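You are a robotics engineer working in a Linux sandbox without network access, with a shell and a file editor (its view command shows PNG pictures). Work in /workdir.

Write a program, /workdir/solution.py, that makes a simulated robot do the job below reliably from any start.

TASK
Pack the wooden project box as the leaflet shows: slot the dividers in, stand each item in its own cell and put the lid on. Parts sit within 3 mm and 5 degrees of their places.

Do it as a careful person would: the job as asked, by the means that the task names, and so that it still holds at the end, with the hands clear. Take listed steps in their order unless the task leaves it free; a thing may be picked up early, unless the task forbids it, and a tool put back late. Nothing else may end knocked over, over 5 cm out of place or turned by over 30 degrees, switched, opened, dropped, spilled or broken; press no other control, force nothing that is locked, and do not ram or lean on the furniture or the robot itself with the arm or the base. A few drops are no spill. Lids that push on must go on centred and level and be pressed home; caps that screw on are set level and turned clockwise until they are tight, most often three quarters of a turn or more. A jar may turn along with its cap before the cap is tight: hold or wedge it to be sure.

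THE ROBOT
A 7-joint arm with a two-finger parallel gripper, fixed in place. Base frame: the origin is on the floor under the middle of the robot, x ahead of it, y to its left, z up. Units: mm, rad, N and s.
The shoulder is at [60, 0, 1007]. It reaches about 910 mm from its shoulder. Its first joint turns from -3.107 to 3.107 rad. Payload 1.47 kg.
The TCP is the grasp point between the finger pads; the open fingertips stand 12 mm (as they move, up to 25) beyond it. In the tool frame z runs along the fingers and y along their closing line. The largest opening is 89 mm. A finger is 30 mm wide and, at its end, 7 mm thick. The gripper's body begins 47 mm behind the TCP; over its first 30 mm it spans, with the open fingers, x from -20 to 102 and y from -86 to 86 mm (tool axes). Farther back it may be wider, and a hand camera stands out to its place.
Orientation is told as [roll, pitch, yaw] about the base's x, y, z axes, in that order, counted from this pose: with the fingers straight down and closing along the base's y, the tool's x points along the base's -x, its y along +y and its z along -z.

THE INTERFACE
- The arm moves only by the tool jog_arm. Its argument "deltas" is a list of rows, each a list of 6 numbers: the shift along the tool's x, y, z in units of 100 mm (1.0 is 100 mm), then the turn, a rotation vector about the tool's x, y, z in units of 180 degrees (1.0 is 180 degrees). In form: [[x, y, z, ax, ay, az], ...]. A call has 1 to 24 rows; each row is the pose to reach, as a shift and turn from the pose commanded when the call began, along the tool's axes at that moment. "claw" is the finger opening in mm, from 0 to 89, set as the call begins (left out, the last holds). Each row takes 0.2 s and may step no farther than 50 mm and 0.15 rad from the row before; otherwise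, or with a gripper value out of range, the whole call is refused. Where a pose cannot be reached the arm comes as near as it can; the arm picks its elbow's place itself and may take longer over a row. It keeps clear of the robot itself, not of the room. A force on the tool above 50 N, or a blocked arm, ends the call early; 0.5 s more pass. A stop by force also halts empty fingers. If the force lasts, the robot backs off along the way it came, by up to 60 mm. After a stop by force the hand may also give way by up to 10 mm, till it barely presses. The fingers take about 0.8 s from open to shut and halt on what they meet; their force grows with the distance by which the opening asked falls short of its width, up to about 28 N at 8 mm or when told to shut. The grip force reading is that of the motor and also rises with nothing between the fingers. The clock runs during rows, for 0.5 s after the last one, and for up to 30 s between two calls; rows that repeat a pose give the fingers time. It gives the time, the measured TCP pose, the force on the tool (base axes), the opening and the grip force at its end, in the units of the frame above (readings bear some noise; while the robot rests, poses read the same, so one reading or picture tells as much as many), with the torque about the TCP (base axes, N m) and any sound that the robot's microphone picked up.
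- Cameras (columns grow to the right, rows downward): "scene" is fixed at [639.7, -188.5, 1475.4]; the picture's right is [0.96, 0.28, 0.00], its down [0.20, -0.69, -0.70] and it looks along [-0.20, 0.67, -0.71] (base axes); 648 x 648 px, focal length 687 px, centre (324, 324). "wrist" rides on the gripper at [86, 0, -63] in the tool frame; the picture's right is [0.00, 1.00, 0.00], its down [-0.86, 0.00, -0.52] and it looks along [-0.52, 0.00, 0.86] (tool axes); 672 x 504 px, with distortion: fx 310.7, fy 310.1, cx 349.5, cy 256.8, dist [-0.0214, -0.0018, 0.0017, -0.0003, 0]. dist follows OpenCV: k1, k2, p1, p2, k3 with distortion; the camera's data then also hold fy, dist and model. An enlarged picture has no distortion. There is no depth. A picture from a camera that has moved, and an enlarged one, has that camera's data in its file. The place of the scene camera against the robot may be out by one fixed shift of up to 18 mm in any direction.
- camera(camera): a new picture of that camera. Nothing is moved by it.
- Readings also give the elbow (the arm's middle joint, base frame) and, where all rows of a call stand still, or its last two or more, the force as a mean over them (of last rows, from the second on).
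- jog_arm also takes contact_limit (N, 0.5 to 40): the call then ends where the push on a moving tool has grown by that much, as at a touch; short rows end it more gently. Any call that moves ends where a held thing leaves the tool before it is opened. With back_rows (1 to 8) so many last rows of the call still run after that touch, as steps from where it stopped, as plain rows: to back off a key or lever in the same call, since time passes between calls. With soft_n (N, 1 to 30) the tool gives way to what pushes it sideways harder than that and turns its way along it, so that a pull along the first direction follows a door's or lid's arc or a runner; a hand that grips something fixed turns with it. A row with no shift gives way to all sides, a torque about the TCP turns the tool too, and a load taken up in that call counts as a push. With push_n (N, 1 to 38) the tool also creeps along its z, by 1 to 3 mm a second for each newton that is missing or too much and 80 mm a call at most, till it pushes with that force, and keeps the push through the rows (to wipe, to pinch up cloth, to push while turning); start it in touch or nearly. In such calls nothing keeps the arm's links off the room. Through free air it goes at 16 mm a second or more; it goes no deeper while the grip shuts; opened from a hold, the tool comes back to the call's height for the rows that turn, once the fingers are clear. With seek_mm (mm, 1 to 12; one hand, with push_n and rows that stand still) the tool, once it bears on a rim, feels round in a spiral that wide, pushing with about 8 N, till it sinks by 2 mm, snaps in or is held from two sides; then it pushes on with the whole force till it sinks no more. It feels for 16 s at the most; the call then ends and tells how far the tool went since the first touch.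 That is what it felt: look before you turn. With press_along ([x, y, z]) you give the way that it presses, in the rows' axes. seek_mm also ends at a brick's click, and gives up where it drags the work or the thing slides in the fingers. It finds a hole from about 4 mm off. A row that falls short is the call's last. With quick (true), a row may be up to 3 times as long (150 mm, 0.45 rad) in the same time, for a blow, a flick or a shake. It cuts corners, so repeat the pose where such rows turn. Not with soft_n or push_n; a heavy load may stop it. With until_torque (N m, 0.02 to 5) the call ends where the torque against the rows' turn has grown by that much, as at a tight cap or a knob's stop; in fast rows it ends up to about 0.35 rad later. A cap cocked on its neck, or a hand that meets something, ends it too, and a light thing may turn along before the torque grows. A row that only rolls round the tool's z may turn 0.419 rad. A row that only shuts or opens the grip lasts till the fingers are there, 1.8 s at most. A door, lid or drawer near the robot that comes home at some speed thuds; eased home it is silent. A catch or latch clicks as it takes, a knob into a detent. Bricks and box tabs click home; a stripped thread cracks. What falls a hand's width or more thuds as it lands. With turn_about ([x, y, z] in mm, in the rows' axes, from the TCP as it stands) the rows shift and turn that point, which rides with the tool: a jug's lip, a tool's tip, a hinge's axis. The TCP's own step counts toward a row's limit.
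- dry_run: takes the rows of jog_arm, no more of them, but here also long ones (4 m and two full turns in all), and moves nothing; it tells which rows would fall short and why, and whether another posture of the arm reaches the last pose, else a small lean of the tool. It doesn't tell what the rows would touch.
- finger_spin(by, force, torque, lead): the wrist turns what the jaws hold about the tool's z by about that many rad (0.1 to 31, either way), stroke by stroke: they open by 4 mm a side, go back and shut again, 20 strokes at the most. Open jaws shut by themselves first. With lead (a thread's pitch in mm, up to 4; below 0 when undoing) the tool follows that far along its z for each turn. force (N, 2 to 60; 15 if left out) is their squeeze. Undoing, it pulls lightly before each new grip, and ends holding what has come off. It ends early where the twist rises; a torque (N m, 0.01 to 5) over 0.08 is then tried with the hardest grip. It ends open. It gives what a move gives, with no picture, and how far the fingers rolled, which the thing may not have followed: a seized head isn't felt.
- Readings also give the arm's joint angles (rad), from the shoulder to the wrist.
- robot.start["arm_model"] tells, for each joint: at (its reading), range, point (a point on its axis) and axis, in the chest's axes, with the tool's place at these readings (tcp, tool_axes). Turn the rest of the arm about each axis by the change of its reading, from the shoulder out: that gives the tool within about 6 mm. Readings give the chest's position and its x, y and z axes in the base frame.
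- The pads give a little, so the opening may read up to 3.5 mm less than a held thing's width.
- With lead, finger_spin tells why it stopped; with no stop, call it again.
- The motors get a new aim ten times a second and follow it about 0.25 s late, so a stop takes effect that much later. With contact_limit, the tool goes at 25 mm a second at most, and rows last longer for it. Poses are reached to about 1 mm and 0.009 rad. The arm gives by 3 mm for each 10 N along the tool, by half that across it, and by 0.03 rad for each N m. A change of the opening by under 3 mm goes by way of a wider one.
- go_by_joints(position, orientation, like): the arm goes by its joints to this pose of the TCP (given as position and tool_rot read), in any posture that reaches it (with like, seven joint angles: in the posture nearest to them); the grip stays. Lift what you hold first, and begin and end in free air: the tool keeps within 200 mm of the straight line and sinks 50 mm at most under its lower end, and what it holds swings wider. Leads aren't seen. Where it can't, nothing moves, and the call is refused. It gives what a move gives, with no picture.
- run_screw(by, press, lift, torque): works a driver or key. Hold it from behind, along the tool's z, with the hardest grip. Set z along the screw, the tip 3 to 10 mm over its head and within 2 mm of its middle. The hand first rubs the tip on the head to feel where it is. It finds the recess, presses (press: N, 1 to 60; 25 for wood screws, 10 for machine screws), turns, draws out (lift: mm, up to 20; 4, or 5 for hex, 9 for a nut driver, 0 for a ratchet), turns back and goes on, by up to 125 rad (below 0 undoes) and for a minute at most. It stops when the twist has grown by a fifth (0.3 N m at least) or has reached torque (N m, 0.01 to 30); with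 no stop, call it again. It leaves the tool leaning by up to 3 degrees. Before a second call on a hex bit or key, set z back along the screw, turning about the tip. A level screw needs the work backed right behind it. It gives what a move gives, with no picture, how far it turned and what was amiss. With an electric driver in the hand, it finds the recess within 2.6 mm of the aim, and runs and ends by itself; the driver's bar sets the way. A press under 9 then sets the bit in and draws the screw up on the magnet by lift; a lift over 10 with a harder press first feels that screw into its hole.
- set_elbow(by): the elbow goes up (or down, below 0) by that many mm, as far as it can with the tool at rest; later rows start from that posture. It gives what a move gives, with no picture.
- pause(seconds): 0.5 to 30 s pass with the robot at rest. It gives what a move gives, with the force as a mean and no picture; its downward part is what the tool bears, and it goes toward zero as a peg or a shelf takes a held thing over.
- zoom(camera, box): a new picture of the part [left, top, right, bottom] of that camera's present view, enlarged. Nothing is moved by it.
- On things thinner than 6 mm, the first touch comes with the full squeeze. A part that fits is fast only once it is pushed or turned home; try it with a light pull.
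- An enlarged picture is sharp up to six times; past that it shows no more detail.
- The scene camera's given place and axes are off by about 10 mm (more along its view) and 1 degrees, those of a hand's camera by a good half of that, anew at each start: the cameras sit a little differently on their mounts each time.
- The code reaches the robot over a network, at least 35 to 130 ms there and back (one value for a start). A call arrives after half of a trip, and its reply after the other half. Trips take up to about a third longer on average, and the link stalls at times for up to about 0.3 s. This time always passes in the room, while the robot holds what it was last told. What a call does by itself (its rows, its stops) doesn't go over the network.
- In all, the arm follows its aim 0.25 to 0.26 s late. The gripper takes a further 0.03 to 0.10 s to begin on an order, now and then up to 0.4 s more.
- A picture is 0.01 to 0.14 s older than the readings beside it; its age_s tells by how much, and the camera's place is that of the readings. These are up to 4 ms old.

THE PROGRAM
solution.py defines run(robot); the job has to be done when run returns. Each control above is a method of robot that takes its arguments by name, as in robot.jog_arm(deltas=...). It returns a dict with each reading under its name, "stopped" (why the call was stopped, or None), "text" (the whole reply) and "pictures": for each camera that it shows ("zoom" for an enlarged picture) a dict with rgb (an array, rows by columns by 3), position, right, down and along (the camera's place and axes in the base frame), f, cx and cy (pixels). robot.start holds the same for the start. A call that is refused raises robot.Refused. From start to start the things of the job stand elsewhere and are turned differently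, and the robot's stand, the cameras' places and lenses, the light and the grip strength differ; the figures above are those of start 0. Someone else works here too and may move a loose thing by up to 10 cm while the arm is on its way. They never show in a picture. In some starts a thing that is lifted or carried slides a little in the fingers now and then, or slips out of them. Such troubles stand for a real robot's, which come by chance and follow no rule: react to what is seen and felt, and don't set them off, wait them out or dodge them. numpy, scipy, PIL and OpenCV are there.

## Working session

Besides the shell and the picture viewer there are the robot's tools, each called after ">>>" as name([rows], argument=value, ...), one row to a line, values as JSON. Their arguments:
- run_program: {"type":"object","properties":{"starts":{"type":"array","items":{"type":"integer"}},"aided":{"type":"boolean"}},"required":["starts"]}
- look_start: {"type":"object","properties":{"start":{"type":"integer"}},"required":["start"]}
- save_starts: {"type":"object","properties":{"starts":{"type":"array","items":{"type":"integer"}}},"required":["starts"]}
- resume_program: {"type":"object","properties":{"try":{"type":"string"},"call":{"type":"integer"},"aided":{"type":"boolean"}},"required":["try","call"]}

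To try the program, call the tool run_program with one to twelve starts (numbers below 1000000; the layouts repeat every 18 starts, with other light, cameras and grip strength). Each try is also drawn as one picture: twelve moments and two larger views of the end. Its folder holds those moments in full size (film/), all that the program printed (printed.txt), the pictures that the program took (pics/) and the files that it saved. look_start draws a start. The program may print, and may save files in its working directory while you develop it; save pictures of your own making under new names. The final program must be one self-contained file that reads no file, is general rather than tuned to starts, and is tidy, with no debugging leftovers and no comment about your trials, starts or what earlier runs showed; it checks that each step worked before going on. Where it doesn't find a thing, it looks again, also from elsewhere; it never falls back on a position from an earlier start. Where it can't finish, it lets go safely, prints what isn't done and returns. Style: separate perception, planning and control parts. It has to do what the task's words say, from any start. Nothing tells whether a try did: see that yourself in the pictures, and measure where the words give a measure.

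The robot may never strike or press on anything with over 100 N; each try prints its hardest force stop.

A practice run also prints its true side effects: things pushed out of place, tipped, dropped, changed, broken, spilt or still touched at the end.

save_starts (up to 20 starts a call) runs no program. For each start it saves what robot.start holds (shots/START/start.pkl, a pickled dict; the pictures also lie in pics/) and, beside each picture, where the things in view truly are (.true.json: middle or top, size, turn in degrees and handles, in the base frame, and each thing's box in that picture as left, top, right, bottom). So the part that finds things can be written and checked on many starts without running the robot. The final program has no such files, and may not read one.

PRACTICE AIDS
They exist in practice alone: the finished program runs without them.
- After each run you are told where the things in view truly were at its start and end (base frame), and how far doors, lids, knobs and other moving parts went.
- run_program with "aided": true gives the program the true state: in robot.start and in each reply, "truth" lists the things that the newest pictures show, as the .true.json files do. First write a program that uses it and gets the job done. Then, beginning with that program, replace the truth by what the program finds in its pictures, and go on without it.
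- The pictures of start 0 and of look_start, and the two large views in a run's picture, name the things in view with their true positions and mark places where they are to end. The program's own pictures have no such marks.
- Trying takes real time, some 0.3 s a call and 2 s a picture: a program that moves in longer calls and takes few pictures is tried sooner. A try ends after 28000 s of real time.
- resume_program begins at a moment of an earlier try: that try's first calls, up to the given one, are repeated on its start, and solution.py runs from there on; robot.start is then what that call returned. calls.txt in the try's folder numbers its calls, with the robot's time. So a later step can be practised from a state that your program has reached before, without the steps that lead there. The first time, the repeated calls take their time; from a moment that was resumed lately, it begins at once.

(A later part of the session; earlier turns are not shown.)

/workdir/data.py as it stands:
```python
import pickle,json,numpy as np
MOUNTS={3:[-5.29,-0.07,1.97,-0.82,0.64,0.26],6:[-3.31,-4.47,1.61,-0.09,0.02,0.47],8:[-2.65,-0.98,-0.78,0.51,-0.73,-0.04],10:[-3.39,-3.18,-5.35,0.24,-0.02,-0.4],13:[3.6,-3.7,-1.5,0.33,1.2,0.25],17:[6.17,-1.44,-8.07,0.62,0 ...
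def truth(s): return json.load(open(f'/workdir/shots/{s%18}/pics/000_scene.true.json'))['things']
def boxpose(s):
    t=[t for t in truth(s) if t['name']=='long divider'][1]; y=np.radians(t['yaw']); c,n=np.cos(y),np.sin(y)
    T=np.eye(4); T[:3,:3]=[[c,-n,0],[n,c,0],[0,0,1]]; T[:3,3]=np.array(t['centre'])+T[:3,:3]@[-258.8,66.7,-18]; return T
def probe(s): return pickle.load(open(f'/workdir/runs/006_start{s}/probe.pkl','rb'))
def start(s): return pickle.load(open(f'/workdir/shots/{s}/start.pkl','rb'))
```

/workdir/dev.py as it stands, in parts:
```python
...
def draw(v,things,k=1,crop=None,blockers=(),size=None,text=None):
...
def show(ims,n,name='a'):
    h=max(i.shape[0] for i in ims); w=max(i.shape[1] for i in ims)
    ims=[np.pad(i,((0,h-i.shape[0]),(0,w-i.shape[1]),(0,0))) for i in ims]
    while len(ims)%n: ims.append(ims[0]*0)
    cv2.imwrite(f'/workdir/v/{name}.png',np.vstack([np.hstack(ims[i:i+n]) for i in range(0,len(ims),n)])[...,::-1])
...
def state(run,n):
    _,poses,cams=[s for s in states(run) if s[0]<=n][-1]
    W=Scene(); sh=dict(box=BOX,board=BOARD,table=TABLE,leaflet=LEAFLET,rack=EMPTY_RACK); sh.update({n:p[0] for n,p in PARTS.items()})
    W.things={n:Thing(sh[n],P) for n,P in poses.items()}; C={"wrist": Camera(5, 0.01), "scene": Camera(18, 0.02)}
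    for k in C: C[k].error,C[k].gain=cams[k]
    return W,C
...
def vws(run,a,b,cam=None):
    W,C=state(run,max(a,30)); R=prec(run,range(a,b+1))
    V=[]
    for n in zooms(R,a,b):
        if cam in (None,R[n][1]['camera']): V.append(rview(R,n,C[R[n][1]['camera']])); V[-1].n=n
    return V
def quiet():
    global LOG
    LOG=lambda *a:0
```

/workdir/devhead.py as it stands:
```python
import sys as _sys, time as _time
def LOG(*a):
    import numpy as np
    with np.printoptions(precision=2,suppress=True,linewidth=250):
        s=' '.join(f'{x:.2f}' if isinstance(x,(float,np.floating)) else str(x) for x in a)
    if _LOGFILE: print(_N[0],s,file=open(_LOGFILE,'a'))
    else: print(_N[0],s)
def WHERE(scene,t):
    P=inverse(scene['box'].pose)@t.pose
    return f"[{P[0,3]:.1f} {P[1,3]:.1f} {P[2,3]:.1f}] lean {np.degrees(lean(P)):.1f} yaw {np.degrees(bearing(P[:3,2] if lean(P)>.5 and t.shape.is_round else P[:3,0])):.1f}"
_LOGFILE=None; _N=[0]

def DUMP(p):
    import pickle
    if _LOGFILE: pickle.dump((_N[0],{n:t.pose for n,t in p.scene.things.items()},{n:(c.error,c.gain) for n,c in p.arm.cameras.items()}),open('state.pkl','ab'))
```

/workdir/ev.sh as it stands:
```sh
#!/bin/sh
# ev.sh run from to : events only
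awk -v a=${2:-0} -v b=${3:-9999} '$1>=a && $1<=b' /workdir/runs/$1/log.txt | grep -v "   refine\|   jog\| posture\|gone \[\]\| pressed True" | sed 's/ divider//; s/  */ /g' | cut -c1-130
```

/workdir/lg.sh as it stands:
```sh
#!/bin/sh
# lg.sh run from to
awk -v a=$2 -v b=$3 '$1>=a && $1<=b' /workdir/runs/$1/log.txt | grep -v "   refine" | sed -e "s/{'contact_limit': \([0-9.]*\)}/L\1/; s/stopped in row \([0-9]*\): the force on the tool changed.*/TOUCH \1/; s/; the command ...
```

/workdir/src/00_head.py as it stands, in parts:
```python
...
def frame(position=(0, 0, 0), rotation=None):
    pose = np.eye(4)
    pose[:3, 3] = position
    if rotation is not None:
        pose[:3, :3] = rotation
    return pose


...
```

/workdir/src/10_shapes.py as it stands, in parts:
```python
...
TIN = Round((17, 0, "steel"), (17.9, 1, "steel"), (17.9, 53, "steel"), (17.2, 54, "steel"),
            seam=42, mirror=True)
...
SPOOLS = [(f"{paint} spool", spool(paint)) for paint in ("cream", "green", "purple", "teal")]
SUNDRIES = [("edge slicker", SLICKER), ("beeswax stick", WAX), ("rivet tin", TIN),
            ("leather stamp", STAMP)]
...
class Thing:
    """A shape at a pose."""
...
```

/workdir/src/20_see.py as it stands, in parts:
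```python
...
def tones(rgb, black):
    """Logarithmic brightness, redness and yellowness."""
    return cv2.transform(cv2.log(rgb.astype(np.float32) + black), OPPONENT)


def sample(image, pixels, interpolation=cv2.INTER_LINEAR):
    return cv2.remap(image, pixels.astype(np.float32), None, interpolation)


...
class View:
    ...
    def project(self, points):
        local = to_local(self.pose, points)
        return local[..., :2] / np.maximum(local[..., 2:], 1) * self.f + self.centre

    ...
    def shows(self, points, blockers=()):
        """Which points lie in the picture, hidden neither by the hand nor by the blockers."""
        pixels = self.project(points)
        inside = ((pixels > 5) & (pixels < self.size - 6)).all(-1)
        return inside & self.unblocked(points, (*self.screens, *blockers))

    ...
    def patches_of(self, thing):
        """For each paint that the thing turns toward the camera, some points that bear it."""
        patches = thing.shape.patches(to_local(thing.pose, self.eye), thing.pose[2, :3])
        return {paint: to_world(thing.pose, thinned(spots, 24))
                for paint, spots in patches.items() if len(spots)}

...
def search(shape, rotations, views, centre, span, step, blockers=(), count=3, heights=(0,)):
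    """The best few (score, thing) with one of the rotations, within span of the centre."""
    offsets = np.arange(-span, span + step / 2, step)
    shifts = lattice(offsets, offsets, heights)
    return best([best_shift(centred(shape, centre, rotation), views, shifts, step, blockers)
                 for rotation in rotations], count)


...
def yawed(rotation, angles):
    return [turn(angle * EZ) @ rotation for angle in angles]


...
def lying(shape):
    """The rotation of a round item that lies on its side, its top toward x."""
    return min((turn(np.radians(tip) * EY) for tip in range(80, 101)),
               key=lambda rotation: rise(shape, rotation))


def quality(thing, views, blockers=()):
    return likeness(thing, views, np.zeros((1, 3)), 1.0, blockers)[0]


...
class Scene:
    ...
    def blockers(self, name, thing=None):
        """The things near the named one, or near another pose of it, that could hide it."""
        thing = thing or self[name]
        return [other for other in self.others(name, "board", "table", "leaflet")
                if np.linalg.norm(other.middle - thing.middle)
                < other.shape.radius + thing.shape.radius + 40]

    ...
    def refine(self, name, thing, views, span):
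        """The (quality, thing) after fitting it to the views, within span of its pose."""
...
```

View /workdir/runs/014_start10/film.png

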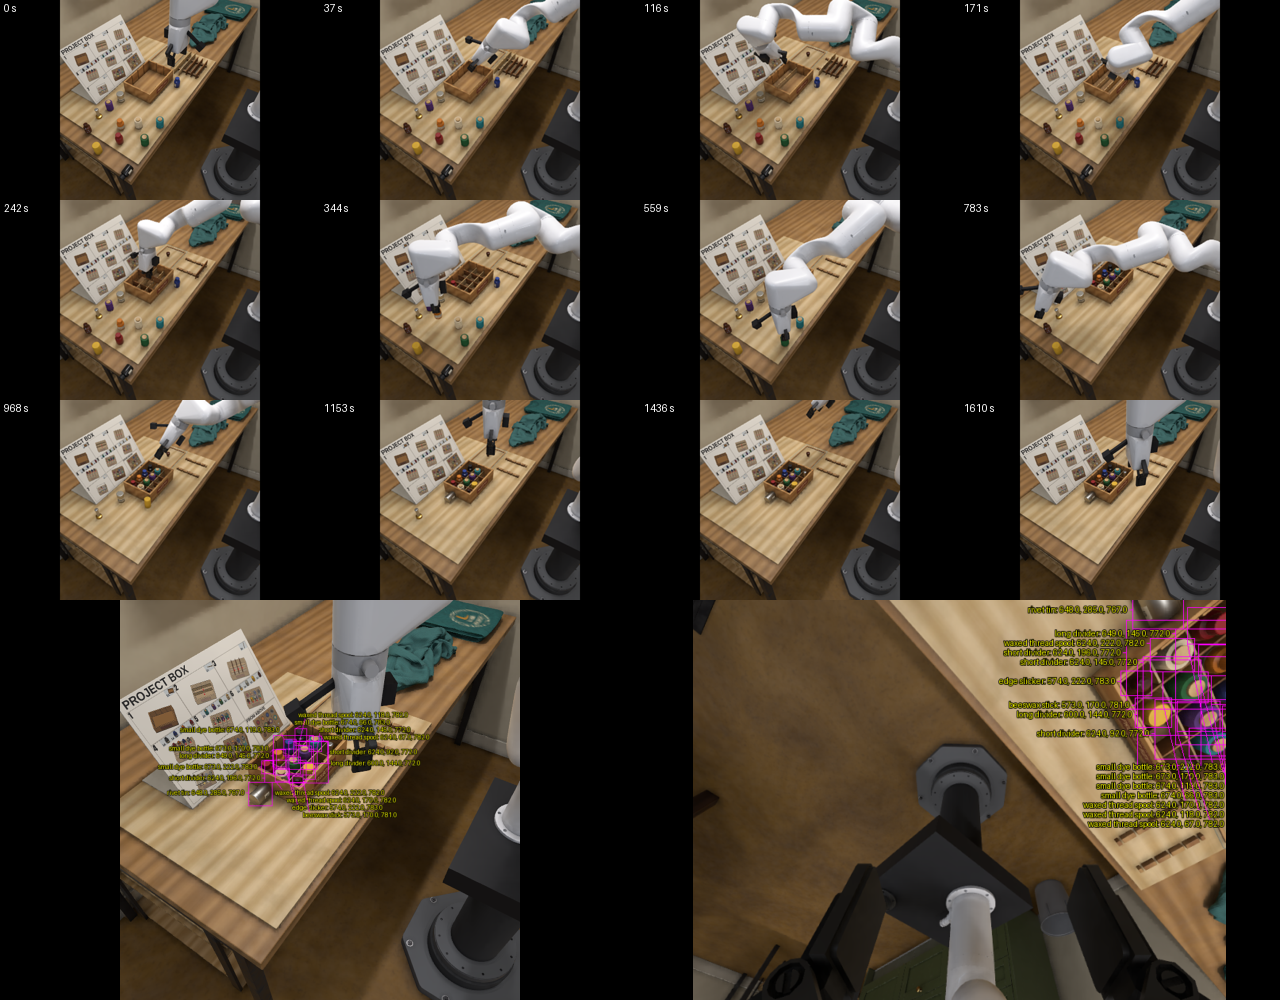

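```bash
cd /workdir && cat > e.py <<'E'
from dev import *
quiet()
run='014_start10'
W,C=state(run,461)
V=vws(run,458,461)+vws(run,478,483)+vws(run,462,471)
print([v.n for v in V])
mid=np.array([648,285,767.])
R=yawed(lying(TIN),np.arange(32)*np.pi/16)
s,t=search(TIN,R,V[:5],mid,4,1.5,W.blockers('rivet tin',Thing(TIN,frame(mid))))[0]
print(s,WHERE(W,t))
s,t=W.refine('rivet tin',t,V[:5],3); print(s,WHERE(W,t))
B=W.blockers('rivet tin',t)
for v in V:
    ps=v.patches_of(t)
    out=[]
    for p,sp in ps.items():
        sp=sp[v.shows(sp,B)]
        if len(sp):
            T=sample(tones(cv2.blur(v.rgb,(3,3))*v.camera.gain,20),v.project(sp)[None])[0]; out.append((len(sp),np.percentile(T,[10,50,90],axis=0).T))
    print(v.n,quality(t,[v],B),[(n,a.round(2).tolist()) for n,a in out])
show([draw(v,[t],crop=(t.middle,70),size=300,blockers=B,text=str(v.n)) for v in V],5)
E
python3 e.py | sed 's/0000[0-9]*//g; s/9999[0-9]*//g'
```

```text
[459, 461, 479, 481, 483, 463, 465, 467, 469, 471]
0.44106575637696643 [-167.7 23.9 17.8] lean 90.0 yaw -0.1
0.4254528000199906 [-113.0 24.1 17.9] lean 90.0 yaw 179.9
459 0.1712319786982582 [(24, [[4.01, 4.73, 5.42], [0.05, 0.11, 0.2], [0.13, 0.19, 0.28]])]
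461 0.5549810095396076 [(19, [[4.71, 4.99, 5.29], [0.04, 0.06, 0.1], [0.12, 0.14, 0.2]])]
479 0.39758921297232436 [(22, [[4.55, 4.94, 5.43], [0.04, 0.08, 0.14], [0.12, 0.16, 0.24]])]
481 0.20667186584335245 [(4, [[4.72, 4.99, 5.27], [0.04, 0.09, 0.13], [0.12, 0.18, 0.23]])]
483 0.47091598335715035 [(6, [[4.72, 4.88, 5.12], [0.03, 0.05, 0.09], [0.1, 0.13, 0.17]])]
463 0.0 []
465 0.3758508375438025 [(5, [[4.69, 4.99, 5.18], [0.01, 0.06, 0.1], [0.07, 0.15, 0.2]])]
467 0.5044023901097553 [(18, [[4.75, 4.92, 5.35], [0.05, 0.07, 0.12], [0.12, 0.14, 0.23]])]
469 0.3029779847875399 [(24, [[4.09, 4.66, 5.34], [0.06, 0.12, 0.21], [0.14, 0.21, 0.28]])]
471 0.22458163961751307 [(24, [[3.94, 4.58, 5.18], [0.07, 0.12, 0.23], [0.14, 0.21, 0.3]])]
```

View /workdir/v/a.png

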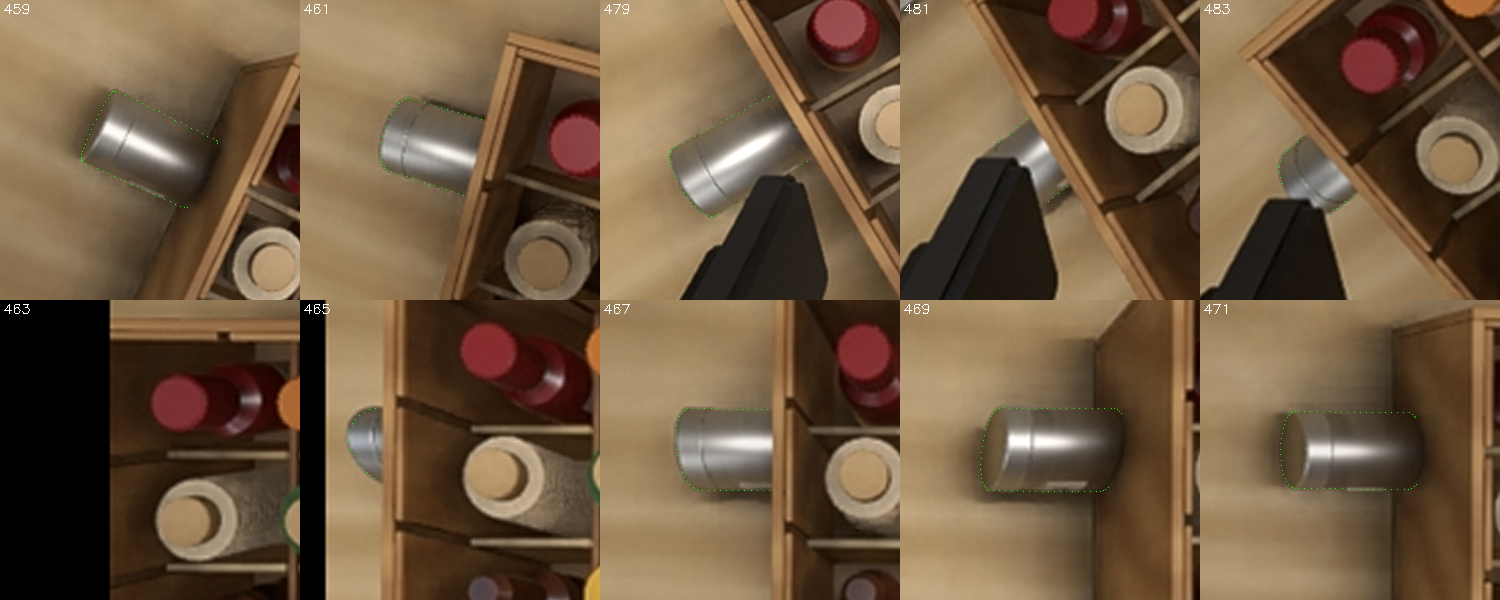

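```bash
cd /workdir && sh ev.sh 014_start4 | sed -n '/DROP leather/,/DROP lid/p' | grep -v " watch\| grip\| stand" | cut -c1-115 | head -90
```

```text
529 DROP leather stamp 0.25 [-127.8 -22.8 88.6] lean 0.2 yaw 38.7
532 TROUBLE leather stamp it slipped out of the fingers
538 find leather stamp 0.50 [-132.7 -24.3 0.0] lean 0.0 yaw 44.7
542 confirm leather stamp 2 0.69 [-132.3 -24.7 0.0] lean 0.0 yaw 44.7
544 move leather stamp w 17.60 tilt 0.00 0.00 cost 1.99 to [78.0 -50.0 5.0] lean 0.0 yaw 90.0
546 confirm leather stamp 1 0.58 [-132.0 -24.5 0.0] lean 0.0 yaw 44.7
559 confirm leather stamp 1 0.50 [78.1 -51.2 5.0] lean 0.0 yaw 90.0
565 box again [-0.4 0.3 0.0] lean 0.0 yaw 0.0 [407.29 333.34 749.02] 0.77
565 confirm red bottle 3 0.59 [-86.9 50.1 5.0] lean 0.0 yaw 130.0
569 confirm red bottle 2 0.74 [-87.4 50.4 5.0] lean 0.0 yaw 130.0
569 confirm orange bottle 3 0.62 [-24.4 51.2 5.0] lean 0.0 yaw 90.0
573 confirm orange bottle 2 0.76 [-24.5 51.7 5.0] lean 0.0 yaw 90.0
573 confirm blue bottle 3 0.60 [25.2 50.0 5.0] lean 0.0 yaw 90.0
573 confirm black bottle 3 0.53 [76.9 48.6 5.0] lean 0.0 yaw 130.0
573 confirm cream spool 3 0.64 [-78.4 -0.1 5.0] lean 0.0 yaw 170.0
573 confirm green spool 3 0.72 [-26.5 -0.9 5.0] lean 0.0 yaw 140.0
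573 confirm purple spool 3 0.66 [26.4 -1.1 5.0] lean 0.0 yaw 140.0
573 confirm teal spool 3 0.69 [78.5 0.2 5.0] lean 0.0 yaw 180.0
573 confirm edge slicker 3 0.45 [-77.9 -51.2 5.0] lean 0.0 yaw 90.0
573 confirm beeswax stick 3 0.67 [-26.7 -50.4 5.0] lean 0.0 yaw 90.0
573 confirm rivet tin 3 0.72 [25.4 -50.5 5.0] lean 0.0 yaw 90.0
573 confirm leather stamp 3 0.46 [78.6 -50.8 5.0] lean 0.0 yaw 90.0
573 move cream spool w 34.00 tilt 0.00 0.00 cost 0.93 to [-301.3 -90.0 0.0] lean 0.0 yaw 144.8
580 TROUBLE cream spool it slipped out of the fingers
587 find cream spool 0.65 [-301.7 -90.5 0.0] lean 0.0 yaw 44.8
591 confirm cream spool 2 0.77 [-301.6 -90.6 0.0] lean 0.0 yaw 44.8
593 move orange bottle w 23.20 tilt 0.00 0.00 cost 0.43 to [-204.7 53.7 0.0] lean 0.0 yaw 104.8
606 confirm orange bottle 1 0.72 [-205.3 54.2 0.0] lean 0.0 yaw 104.8
610 confirm orange bottle 2 0.80 [-205.2 54.0 0.0] lean 0.0 yaw 104.8
610 TROUBLE! red bottle the hand cannot get at it
610 move orange bottle w 23.20 tilt 0.00 0.00 cost 0.44 to [-26.0 50.0 5.0] lean 0.0 yaw 90.0
612 confirm orange bottle 1 0.74 [-204.9 54.2 0.0] lean 0.0 yaw 104.8
626 confirm orange bottle 1 0.63 [-26.6 50.1 5.0] lean 0.0 yaw 90.0
632 find red bottle 0.59 [-87.3 50.1 5.0] lean 0.0 yaw 44.7
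636 confirm red bottle 2 0.74 [-87.2 50.8 5.0] lean 0.0 yaw 44.7
636 move orange bottle w 23.20 tilt 0.00 0.00 cost 0.43 to [-204.6 54.0 0.0] lean 0.0 yaw 104.7
647 confirm orange bottle 1 0.74 [-205.3 54.1 0.0] lean 0.0 yaw 104.7
651 confirm orange bottle 2 0.80 [-205.3 53.9 0.0] lean 0.0 yaw 104.7
651 move drag red bottle [-87.17 50.76 88.54] [ 14.87 -26.05 0. ]
657 confirm red bottle 1 0.45 [-84.7 23.3 64.0] lean 180.0 yaw -45.3
661 confirm red bottle 2 0.43 [-81.0 38.4 64.0] lean 180.0 yaw -45.3
663 move red bottle w 32.20 tilt 50.00 40.00 cost 5.07 to [-338.4 64.5 16.1] lean 90.0 yaw 28.2
668 TROUBLE red bottle the fingers did not close on it
675 confirm red bottle 3 0.00 [-92.4 42.3 5.0] lean 0.0 yaw 44.7
681 find red bottle 0.62 [-87.3 44.7 5.0] lean 0.0 yaw 44.7
685 confirm red bottle 2 0.74 [-87.5 44.8 5.0] lean 0.0 yaw 44.7
685 move red bottle w 23.20 tilt 0.00 0.00 cost 2.75 to [-78.0 50.0 5.0] lean 0.0 yaw 130.0
688 TROUBLE red bottle the fingers met something
693 confirm red bottle 2 0.72 [-87.4 44.8 5.0] lean 0.0 yaw 44.7
693 move red bottle w 23.20 tilt 0.00 0.00 cost 2.78 to [-78.0 50.0 5.0] lean 0.0 yaw 50.0
697 TROUBLE red bottle the fingers met something
702 confirm red bottle 2 0.71 [-87.5 45.1 5.0] lean 0.0 yaw 44.7
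702 move red bottle w 23.20 tilt 0.00 0.00 cost 3.85 to [-78.0 50.0 5.0] lean 0.0 yaw 130.0
706 TROUBLE red bottle the fingers met something
711 confirm red bottle 2 0.73 [-87.8 44.6 5.0] lean 0.0 yaw 44.7
711 move red bottle w 23.20 tilt 0.00 0.00 cost 4.02 to [-78.0 50.0 5.0] lean 0.0 yaw 50.0
725 confirm red bottle 1 0.66 [-77.5 51.1 5.0] lean 0.0 yaw 50.0
725 move orange bottle w 23.20 tilt 0.00 0.00 cost 0.44 to [-26.0 50.0 5.0] lean 0.0 yaw 90.0
727 confirm orange bottle 1 0.72 [-205.0 54.0 0.0] lean 0.0 yaw 104.6
738 confirm orange bottle 1 0.62 [-26.7 48.8 5.0] lean 0.0 yaw 90.0
738 move cream spool w 34.00 tilt 0.00 0.00 cost 0.94 to [-78.0 -0.0 5.0] lean 0.0 yaw 170.0
740 confirm cream spool 1 0.71 [-301.4 -89.3 0.0] lean 0.0 yaw 44.6
752 confirm cream spool 1 0.68 [-77.9 -1.0 5.0] lean 0.0 yaw 170.0
758 box again [-0.2 0.2 0.0] lean 0.0 yaw 0.1 [407.12 333.84 749.02] 0.82
758 confirm red bottle 3 0.62 [-77.5 50.3 5.0] lean 0.0 yaw 50.0
758 confirm orange bottle 3 0.65 [-26.8 48.2 5.0] lean 0.0 yaw 90.0
758 confirm blue bottle 3 0.61 [25.2 49.9 5.0] lean 0.0 yaw 90.0
758 confirm black bottle 3 0.52 [76.8 48.5 5.0] lean 0.0 yaw 130.0
758 confirm cream spool 3 0.63 [-77.6 -1.2 5.0] lean 0.0 yaw 170.0
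758 confirm green spool 3 0.74 [-26.4 -1.0 5.0] lean 0.0 yaw 140.0
758 confirm purple spool 3 0.68 [26.5 -1.2 5.0] lean 0.0 yaw 140.0
758 confirm teal spool 3 0.70 [78.7 0.1 5.0] lean 0.0 yaw 180.0
758 confirm edge slicker 3 0.45 [-78.2 -51.0 5.0] lean 0.0 yaw 90.0
758 confirm beeswax stick 3 0.69 [-26.5 -50.2 5.0] lean 0.0 yaw 90.0
758 confirm rivet tin 3 0.73 [25.5 -50.4 5.0] lean 0.0 yaw 90.0
758 confirm leather stamp 3 0.46 [78.8 -50.7 5.0] lean 0.0 yaw 90.0
762 confirm lid 2 0.69 [277.9 49.1 0.0] lean 0.0 yaw 179.6
762 move lid w 23.00 tilt 0.00 0.00 cost 0.44 to [0.0 0.0 65.2] lean 0.0 yaw -0.0
764 confirm lid 1 0.58 [277.6 49.0 0.0] lean 0.0 yaw 179.7
768 hold lid 0.39 moved 1.29 [-0.07 -0.53 0.28] [ 0.39 -0.17 0. ]
770 DROP lid 0.52 [133.6 23.3 121.6] lean 0.2 yaw 179.6
```

```bash
cd /workdir && sh lg.sh 014_start4 685 716 | grep "TOUCH\|L5\|grip" | cut -c1-150; echo; sh ev.sh 014_start1 | grep -B7 -A6 "did not close" | cut -c1-115; echo; sh ev.sh 014_start6 | grep -B9 -A9 "met something" | cut -c1-115; grep -h "FAKE\|box again" runs/014_start[13]/log.txt; grep -h "^[0-9]* box \[" runs/014_start[13]/log.txt | cut -c1-60
```

```text
688 jog 1698.50 8 L5 [376.4 427.6 844.3] err [-0.1 0.8 -0.] [4. 0. -4.] F [0.7 -0.5 0.] [0.02, -0.02, -0.02] w 35.30 0.20 TOUCH 6
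697 jog 1720.50 8 L5 [377.6 426.2 836.4] err [1.1 -0.5 0.] [3. 0. 2.] F [0.7 -0.1 0.6] [-0.02, 0.03, 0.01] w 34.80 0.10 TOUCH 7
706 jog 1742.60 8 L5 [376. 425.8 843.1] err [-0.7 -1.2 -0.] [-3. -1. 0.] F [2.3 -2.6 -0.4] [-0.07, -0.04, -0.05] w 30.10 0.00 TOUCH 6
715 jog 1764.80 8 L5 [376.2 426. 826.7] err [0. -0.8 1.7] [-3. -3. 1.] F [0.1 -2. 0.1] [0.01, 0.03, -0.03] w 27.60 0.00 
716 grip red bottle 22.90 23.20

212 grip blue bottle 23.10 23.20
215 watch [-0.1 -0.1 0.0] lean 0.0 yaw -0.1 0.87
217 stand [-0.19 0.56 0.3 ]
220 confirm blue bottle 1 0.66 [25.3 49.7 5.0] lean 0.0 yaw 90.0
220 move black bottle w 23.20 tilt 0.00 0.00 cost 1.45 to [78.0 50.0 5.0] lean 0.0 yaw 130.0
222 confirm black bottle 1 0.71 [-230.4 -18.3 0.0] lean 0.0 yaw 89.9
225 grip black bottle 0.00 23.20
226 TROUBLE black bottle the fingers did not close on it
231 confirm black bottle 2 0.02 [-220.5 -20.6 0.0] lean 0.0 yaw 89.9
235 find black bottle 0.61 [-247.5 -69.3 0.0] lean 0.0 yaw 89.9
239 confirm black bottle 2 0.77 [-247.8 -69.7 0.0] lean 0.0 yaw 89.9
239 move black bottle w 23.20 tilt 0.00 0.00 cost 1.45 to [78.0 50.0 5.0] lean 0.0 yaw 130.0
241 confirm black bottle 1 0.71 [-247.8 -69.6 0.0] lean 0.0 yaw 89.9
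244 grip black bottle 22.80 23.20

545 confirm green spool 2 0.71 [-27.1 -0.4 5.0] lean 0.0 yaw 45.0
545 confirm purple spool 2 0.68 [25.4 -0.1 5.0] lean 0.0 yaw 40.0
545 confirm teal spool 2 0.71 [77.7 -0.8 5.0] lean 0.0 yaw 170.0
545 confirm edge slicker 2 0.43 [-80.1 -52.2 5.0] lean 0.0 yaw 90.0
549 confirm edge slicker 2 0.64 [-80.6 -52.1 5.0] lean 0.0 yaw 90.0
549 confirm beeswax stick 2 0.63 [-26.9 -50.6 5.0] lean 0.0 yaw 45.0
549 confirm rivet tin 2 0.72 [25.6 -50.0 5.0] lean 0.0 yaw 90.0
549 confirm leather stamp 2 0.47 [77.4 -50.3 5.0] lean 0.0 yaw 90.0
549 move edge slicker w 17.60 tilt 0.00 0.00 cost 2.36 to [-78.0 -50.0 5.0] lean 0.0 yaw 90.0
552 TROUBLE edge slicker the fingers met something
557 confirm edge slicker 2 0.62 [-80.4 -52.1 5.0] lean 0.0 yaw 90.0
557 move edge slicker w 17.60 tilt 0.00 0.00 cost 2.49 to [-78.0 -50.0 5.0] lean 0.0 yaw 130.0
561 grip edge slicker 17.90 17.60
564 watch [-0.4 -0.1 0.0] lean 0.0 yaw -0.0 0.82
567 stand [-0.41 0.09 -0.4 ]
570 confirm edge slicker 1 0.62 [-77.5 -50.6 5.0] lean 0.0 yaw 130.0
576 box again [0.3 0.4 0.0] lean 0.0 yaw -0.2 [479.56 473.99 749.35] 0.82
576 confirm red bottle 3 0.64 [-77.5 49.5 5.0] lean 0.0 yaw 130.0
576 confirm orange bottle 3 0.64 [-26.1 49.2 5.0] lean 0.0 yaw 90.0
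56 FAKE long divider 2 [625.19 195.41 749.44]
64 box again [0.5 -0.1 0.0] lean 0.0 yaw -0.3 [625.08 195.36 749.44] 0.83
492 box again [0.1 -0.1 0.0] lean 0.0 yaw 0.0 [626.18 195.34 749.44] 0.75
57 FAKE long divider 2 [552.14 261.7  749.27]
65 box again [-0.3 0.5 0.0] lean 0.0 yaw 0.3 [551.97 261.64 749.27] 0.84
396 box again [0.6 0.5 0.0] lean 0.0 yaw -0.0 [552.   265.11 749.27] 0.78
419 box again [-0.1 -0.1 0.0] lean 0.0 yaw 0.0 [551.67 265.4  749.27] 0.79
24 box [625.35 195.22 749.44] -89.98 0.84 [6.98 3.94 9.29 0.
26 box [552.11 261.53 749.27] -45.02 0.85 [-4.96  0.25  1.81
```

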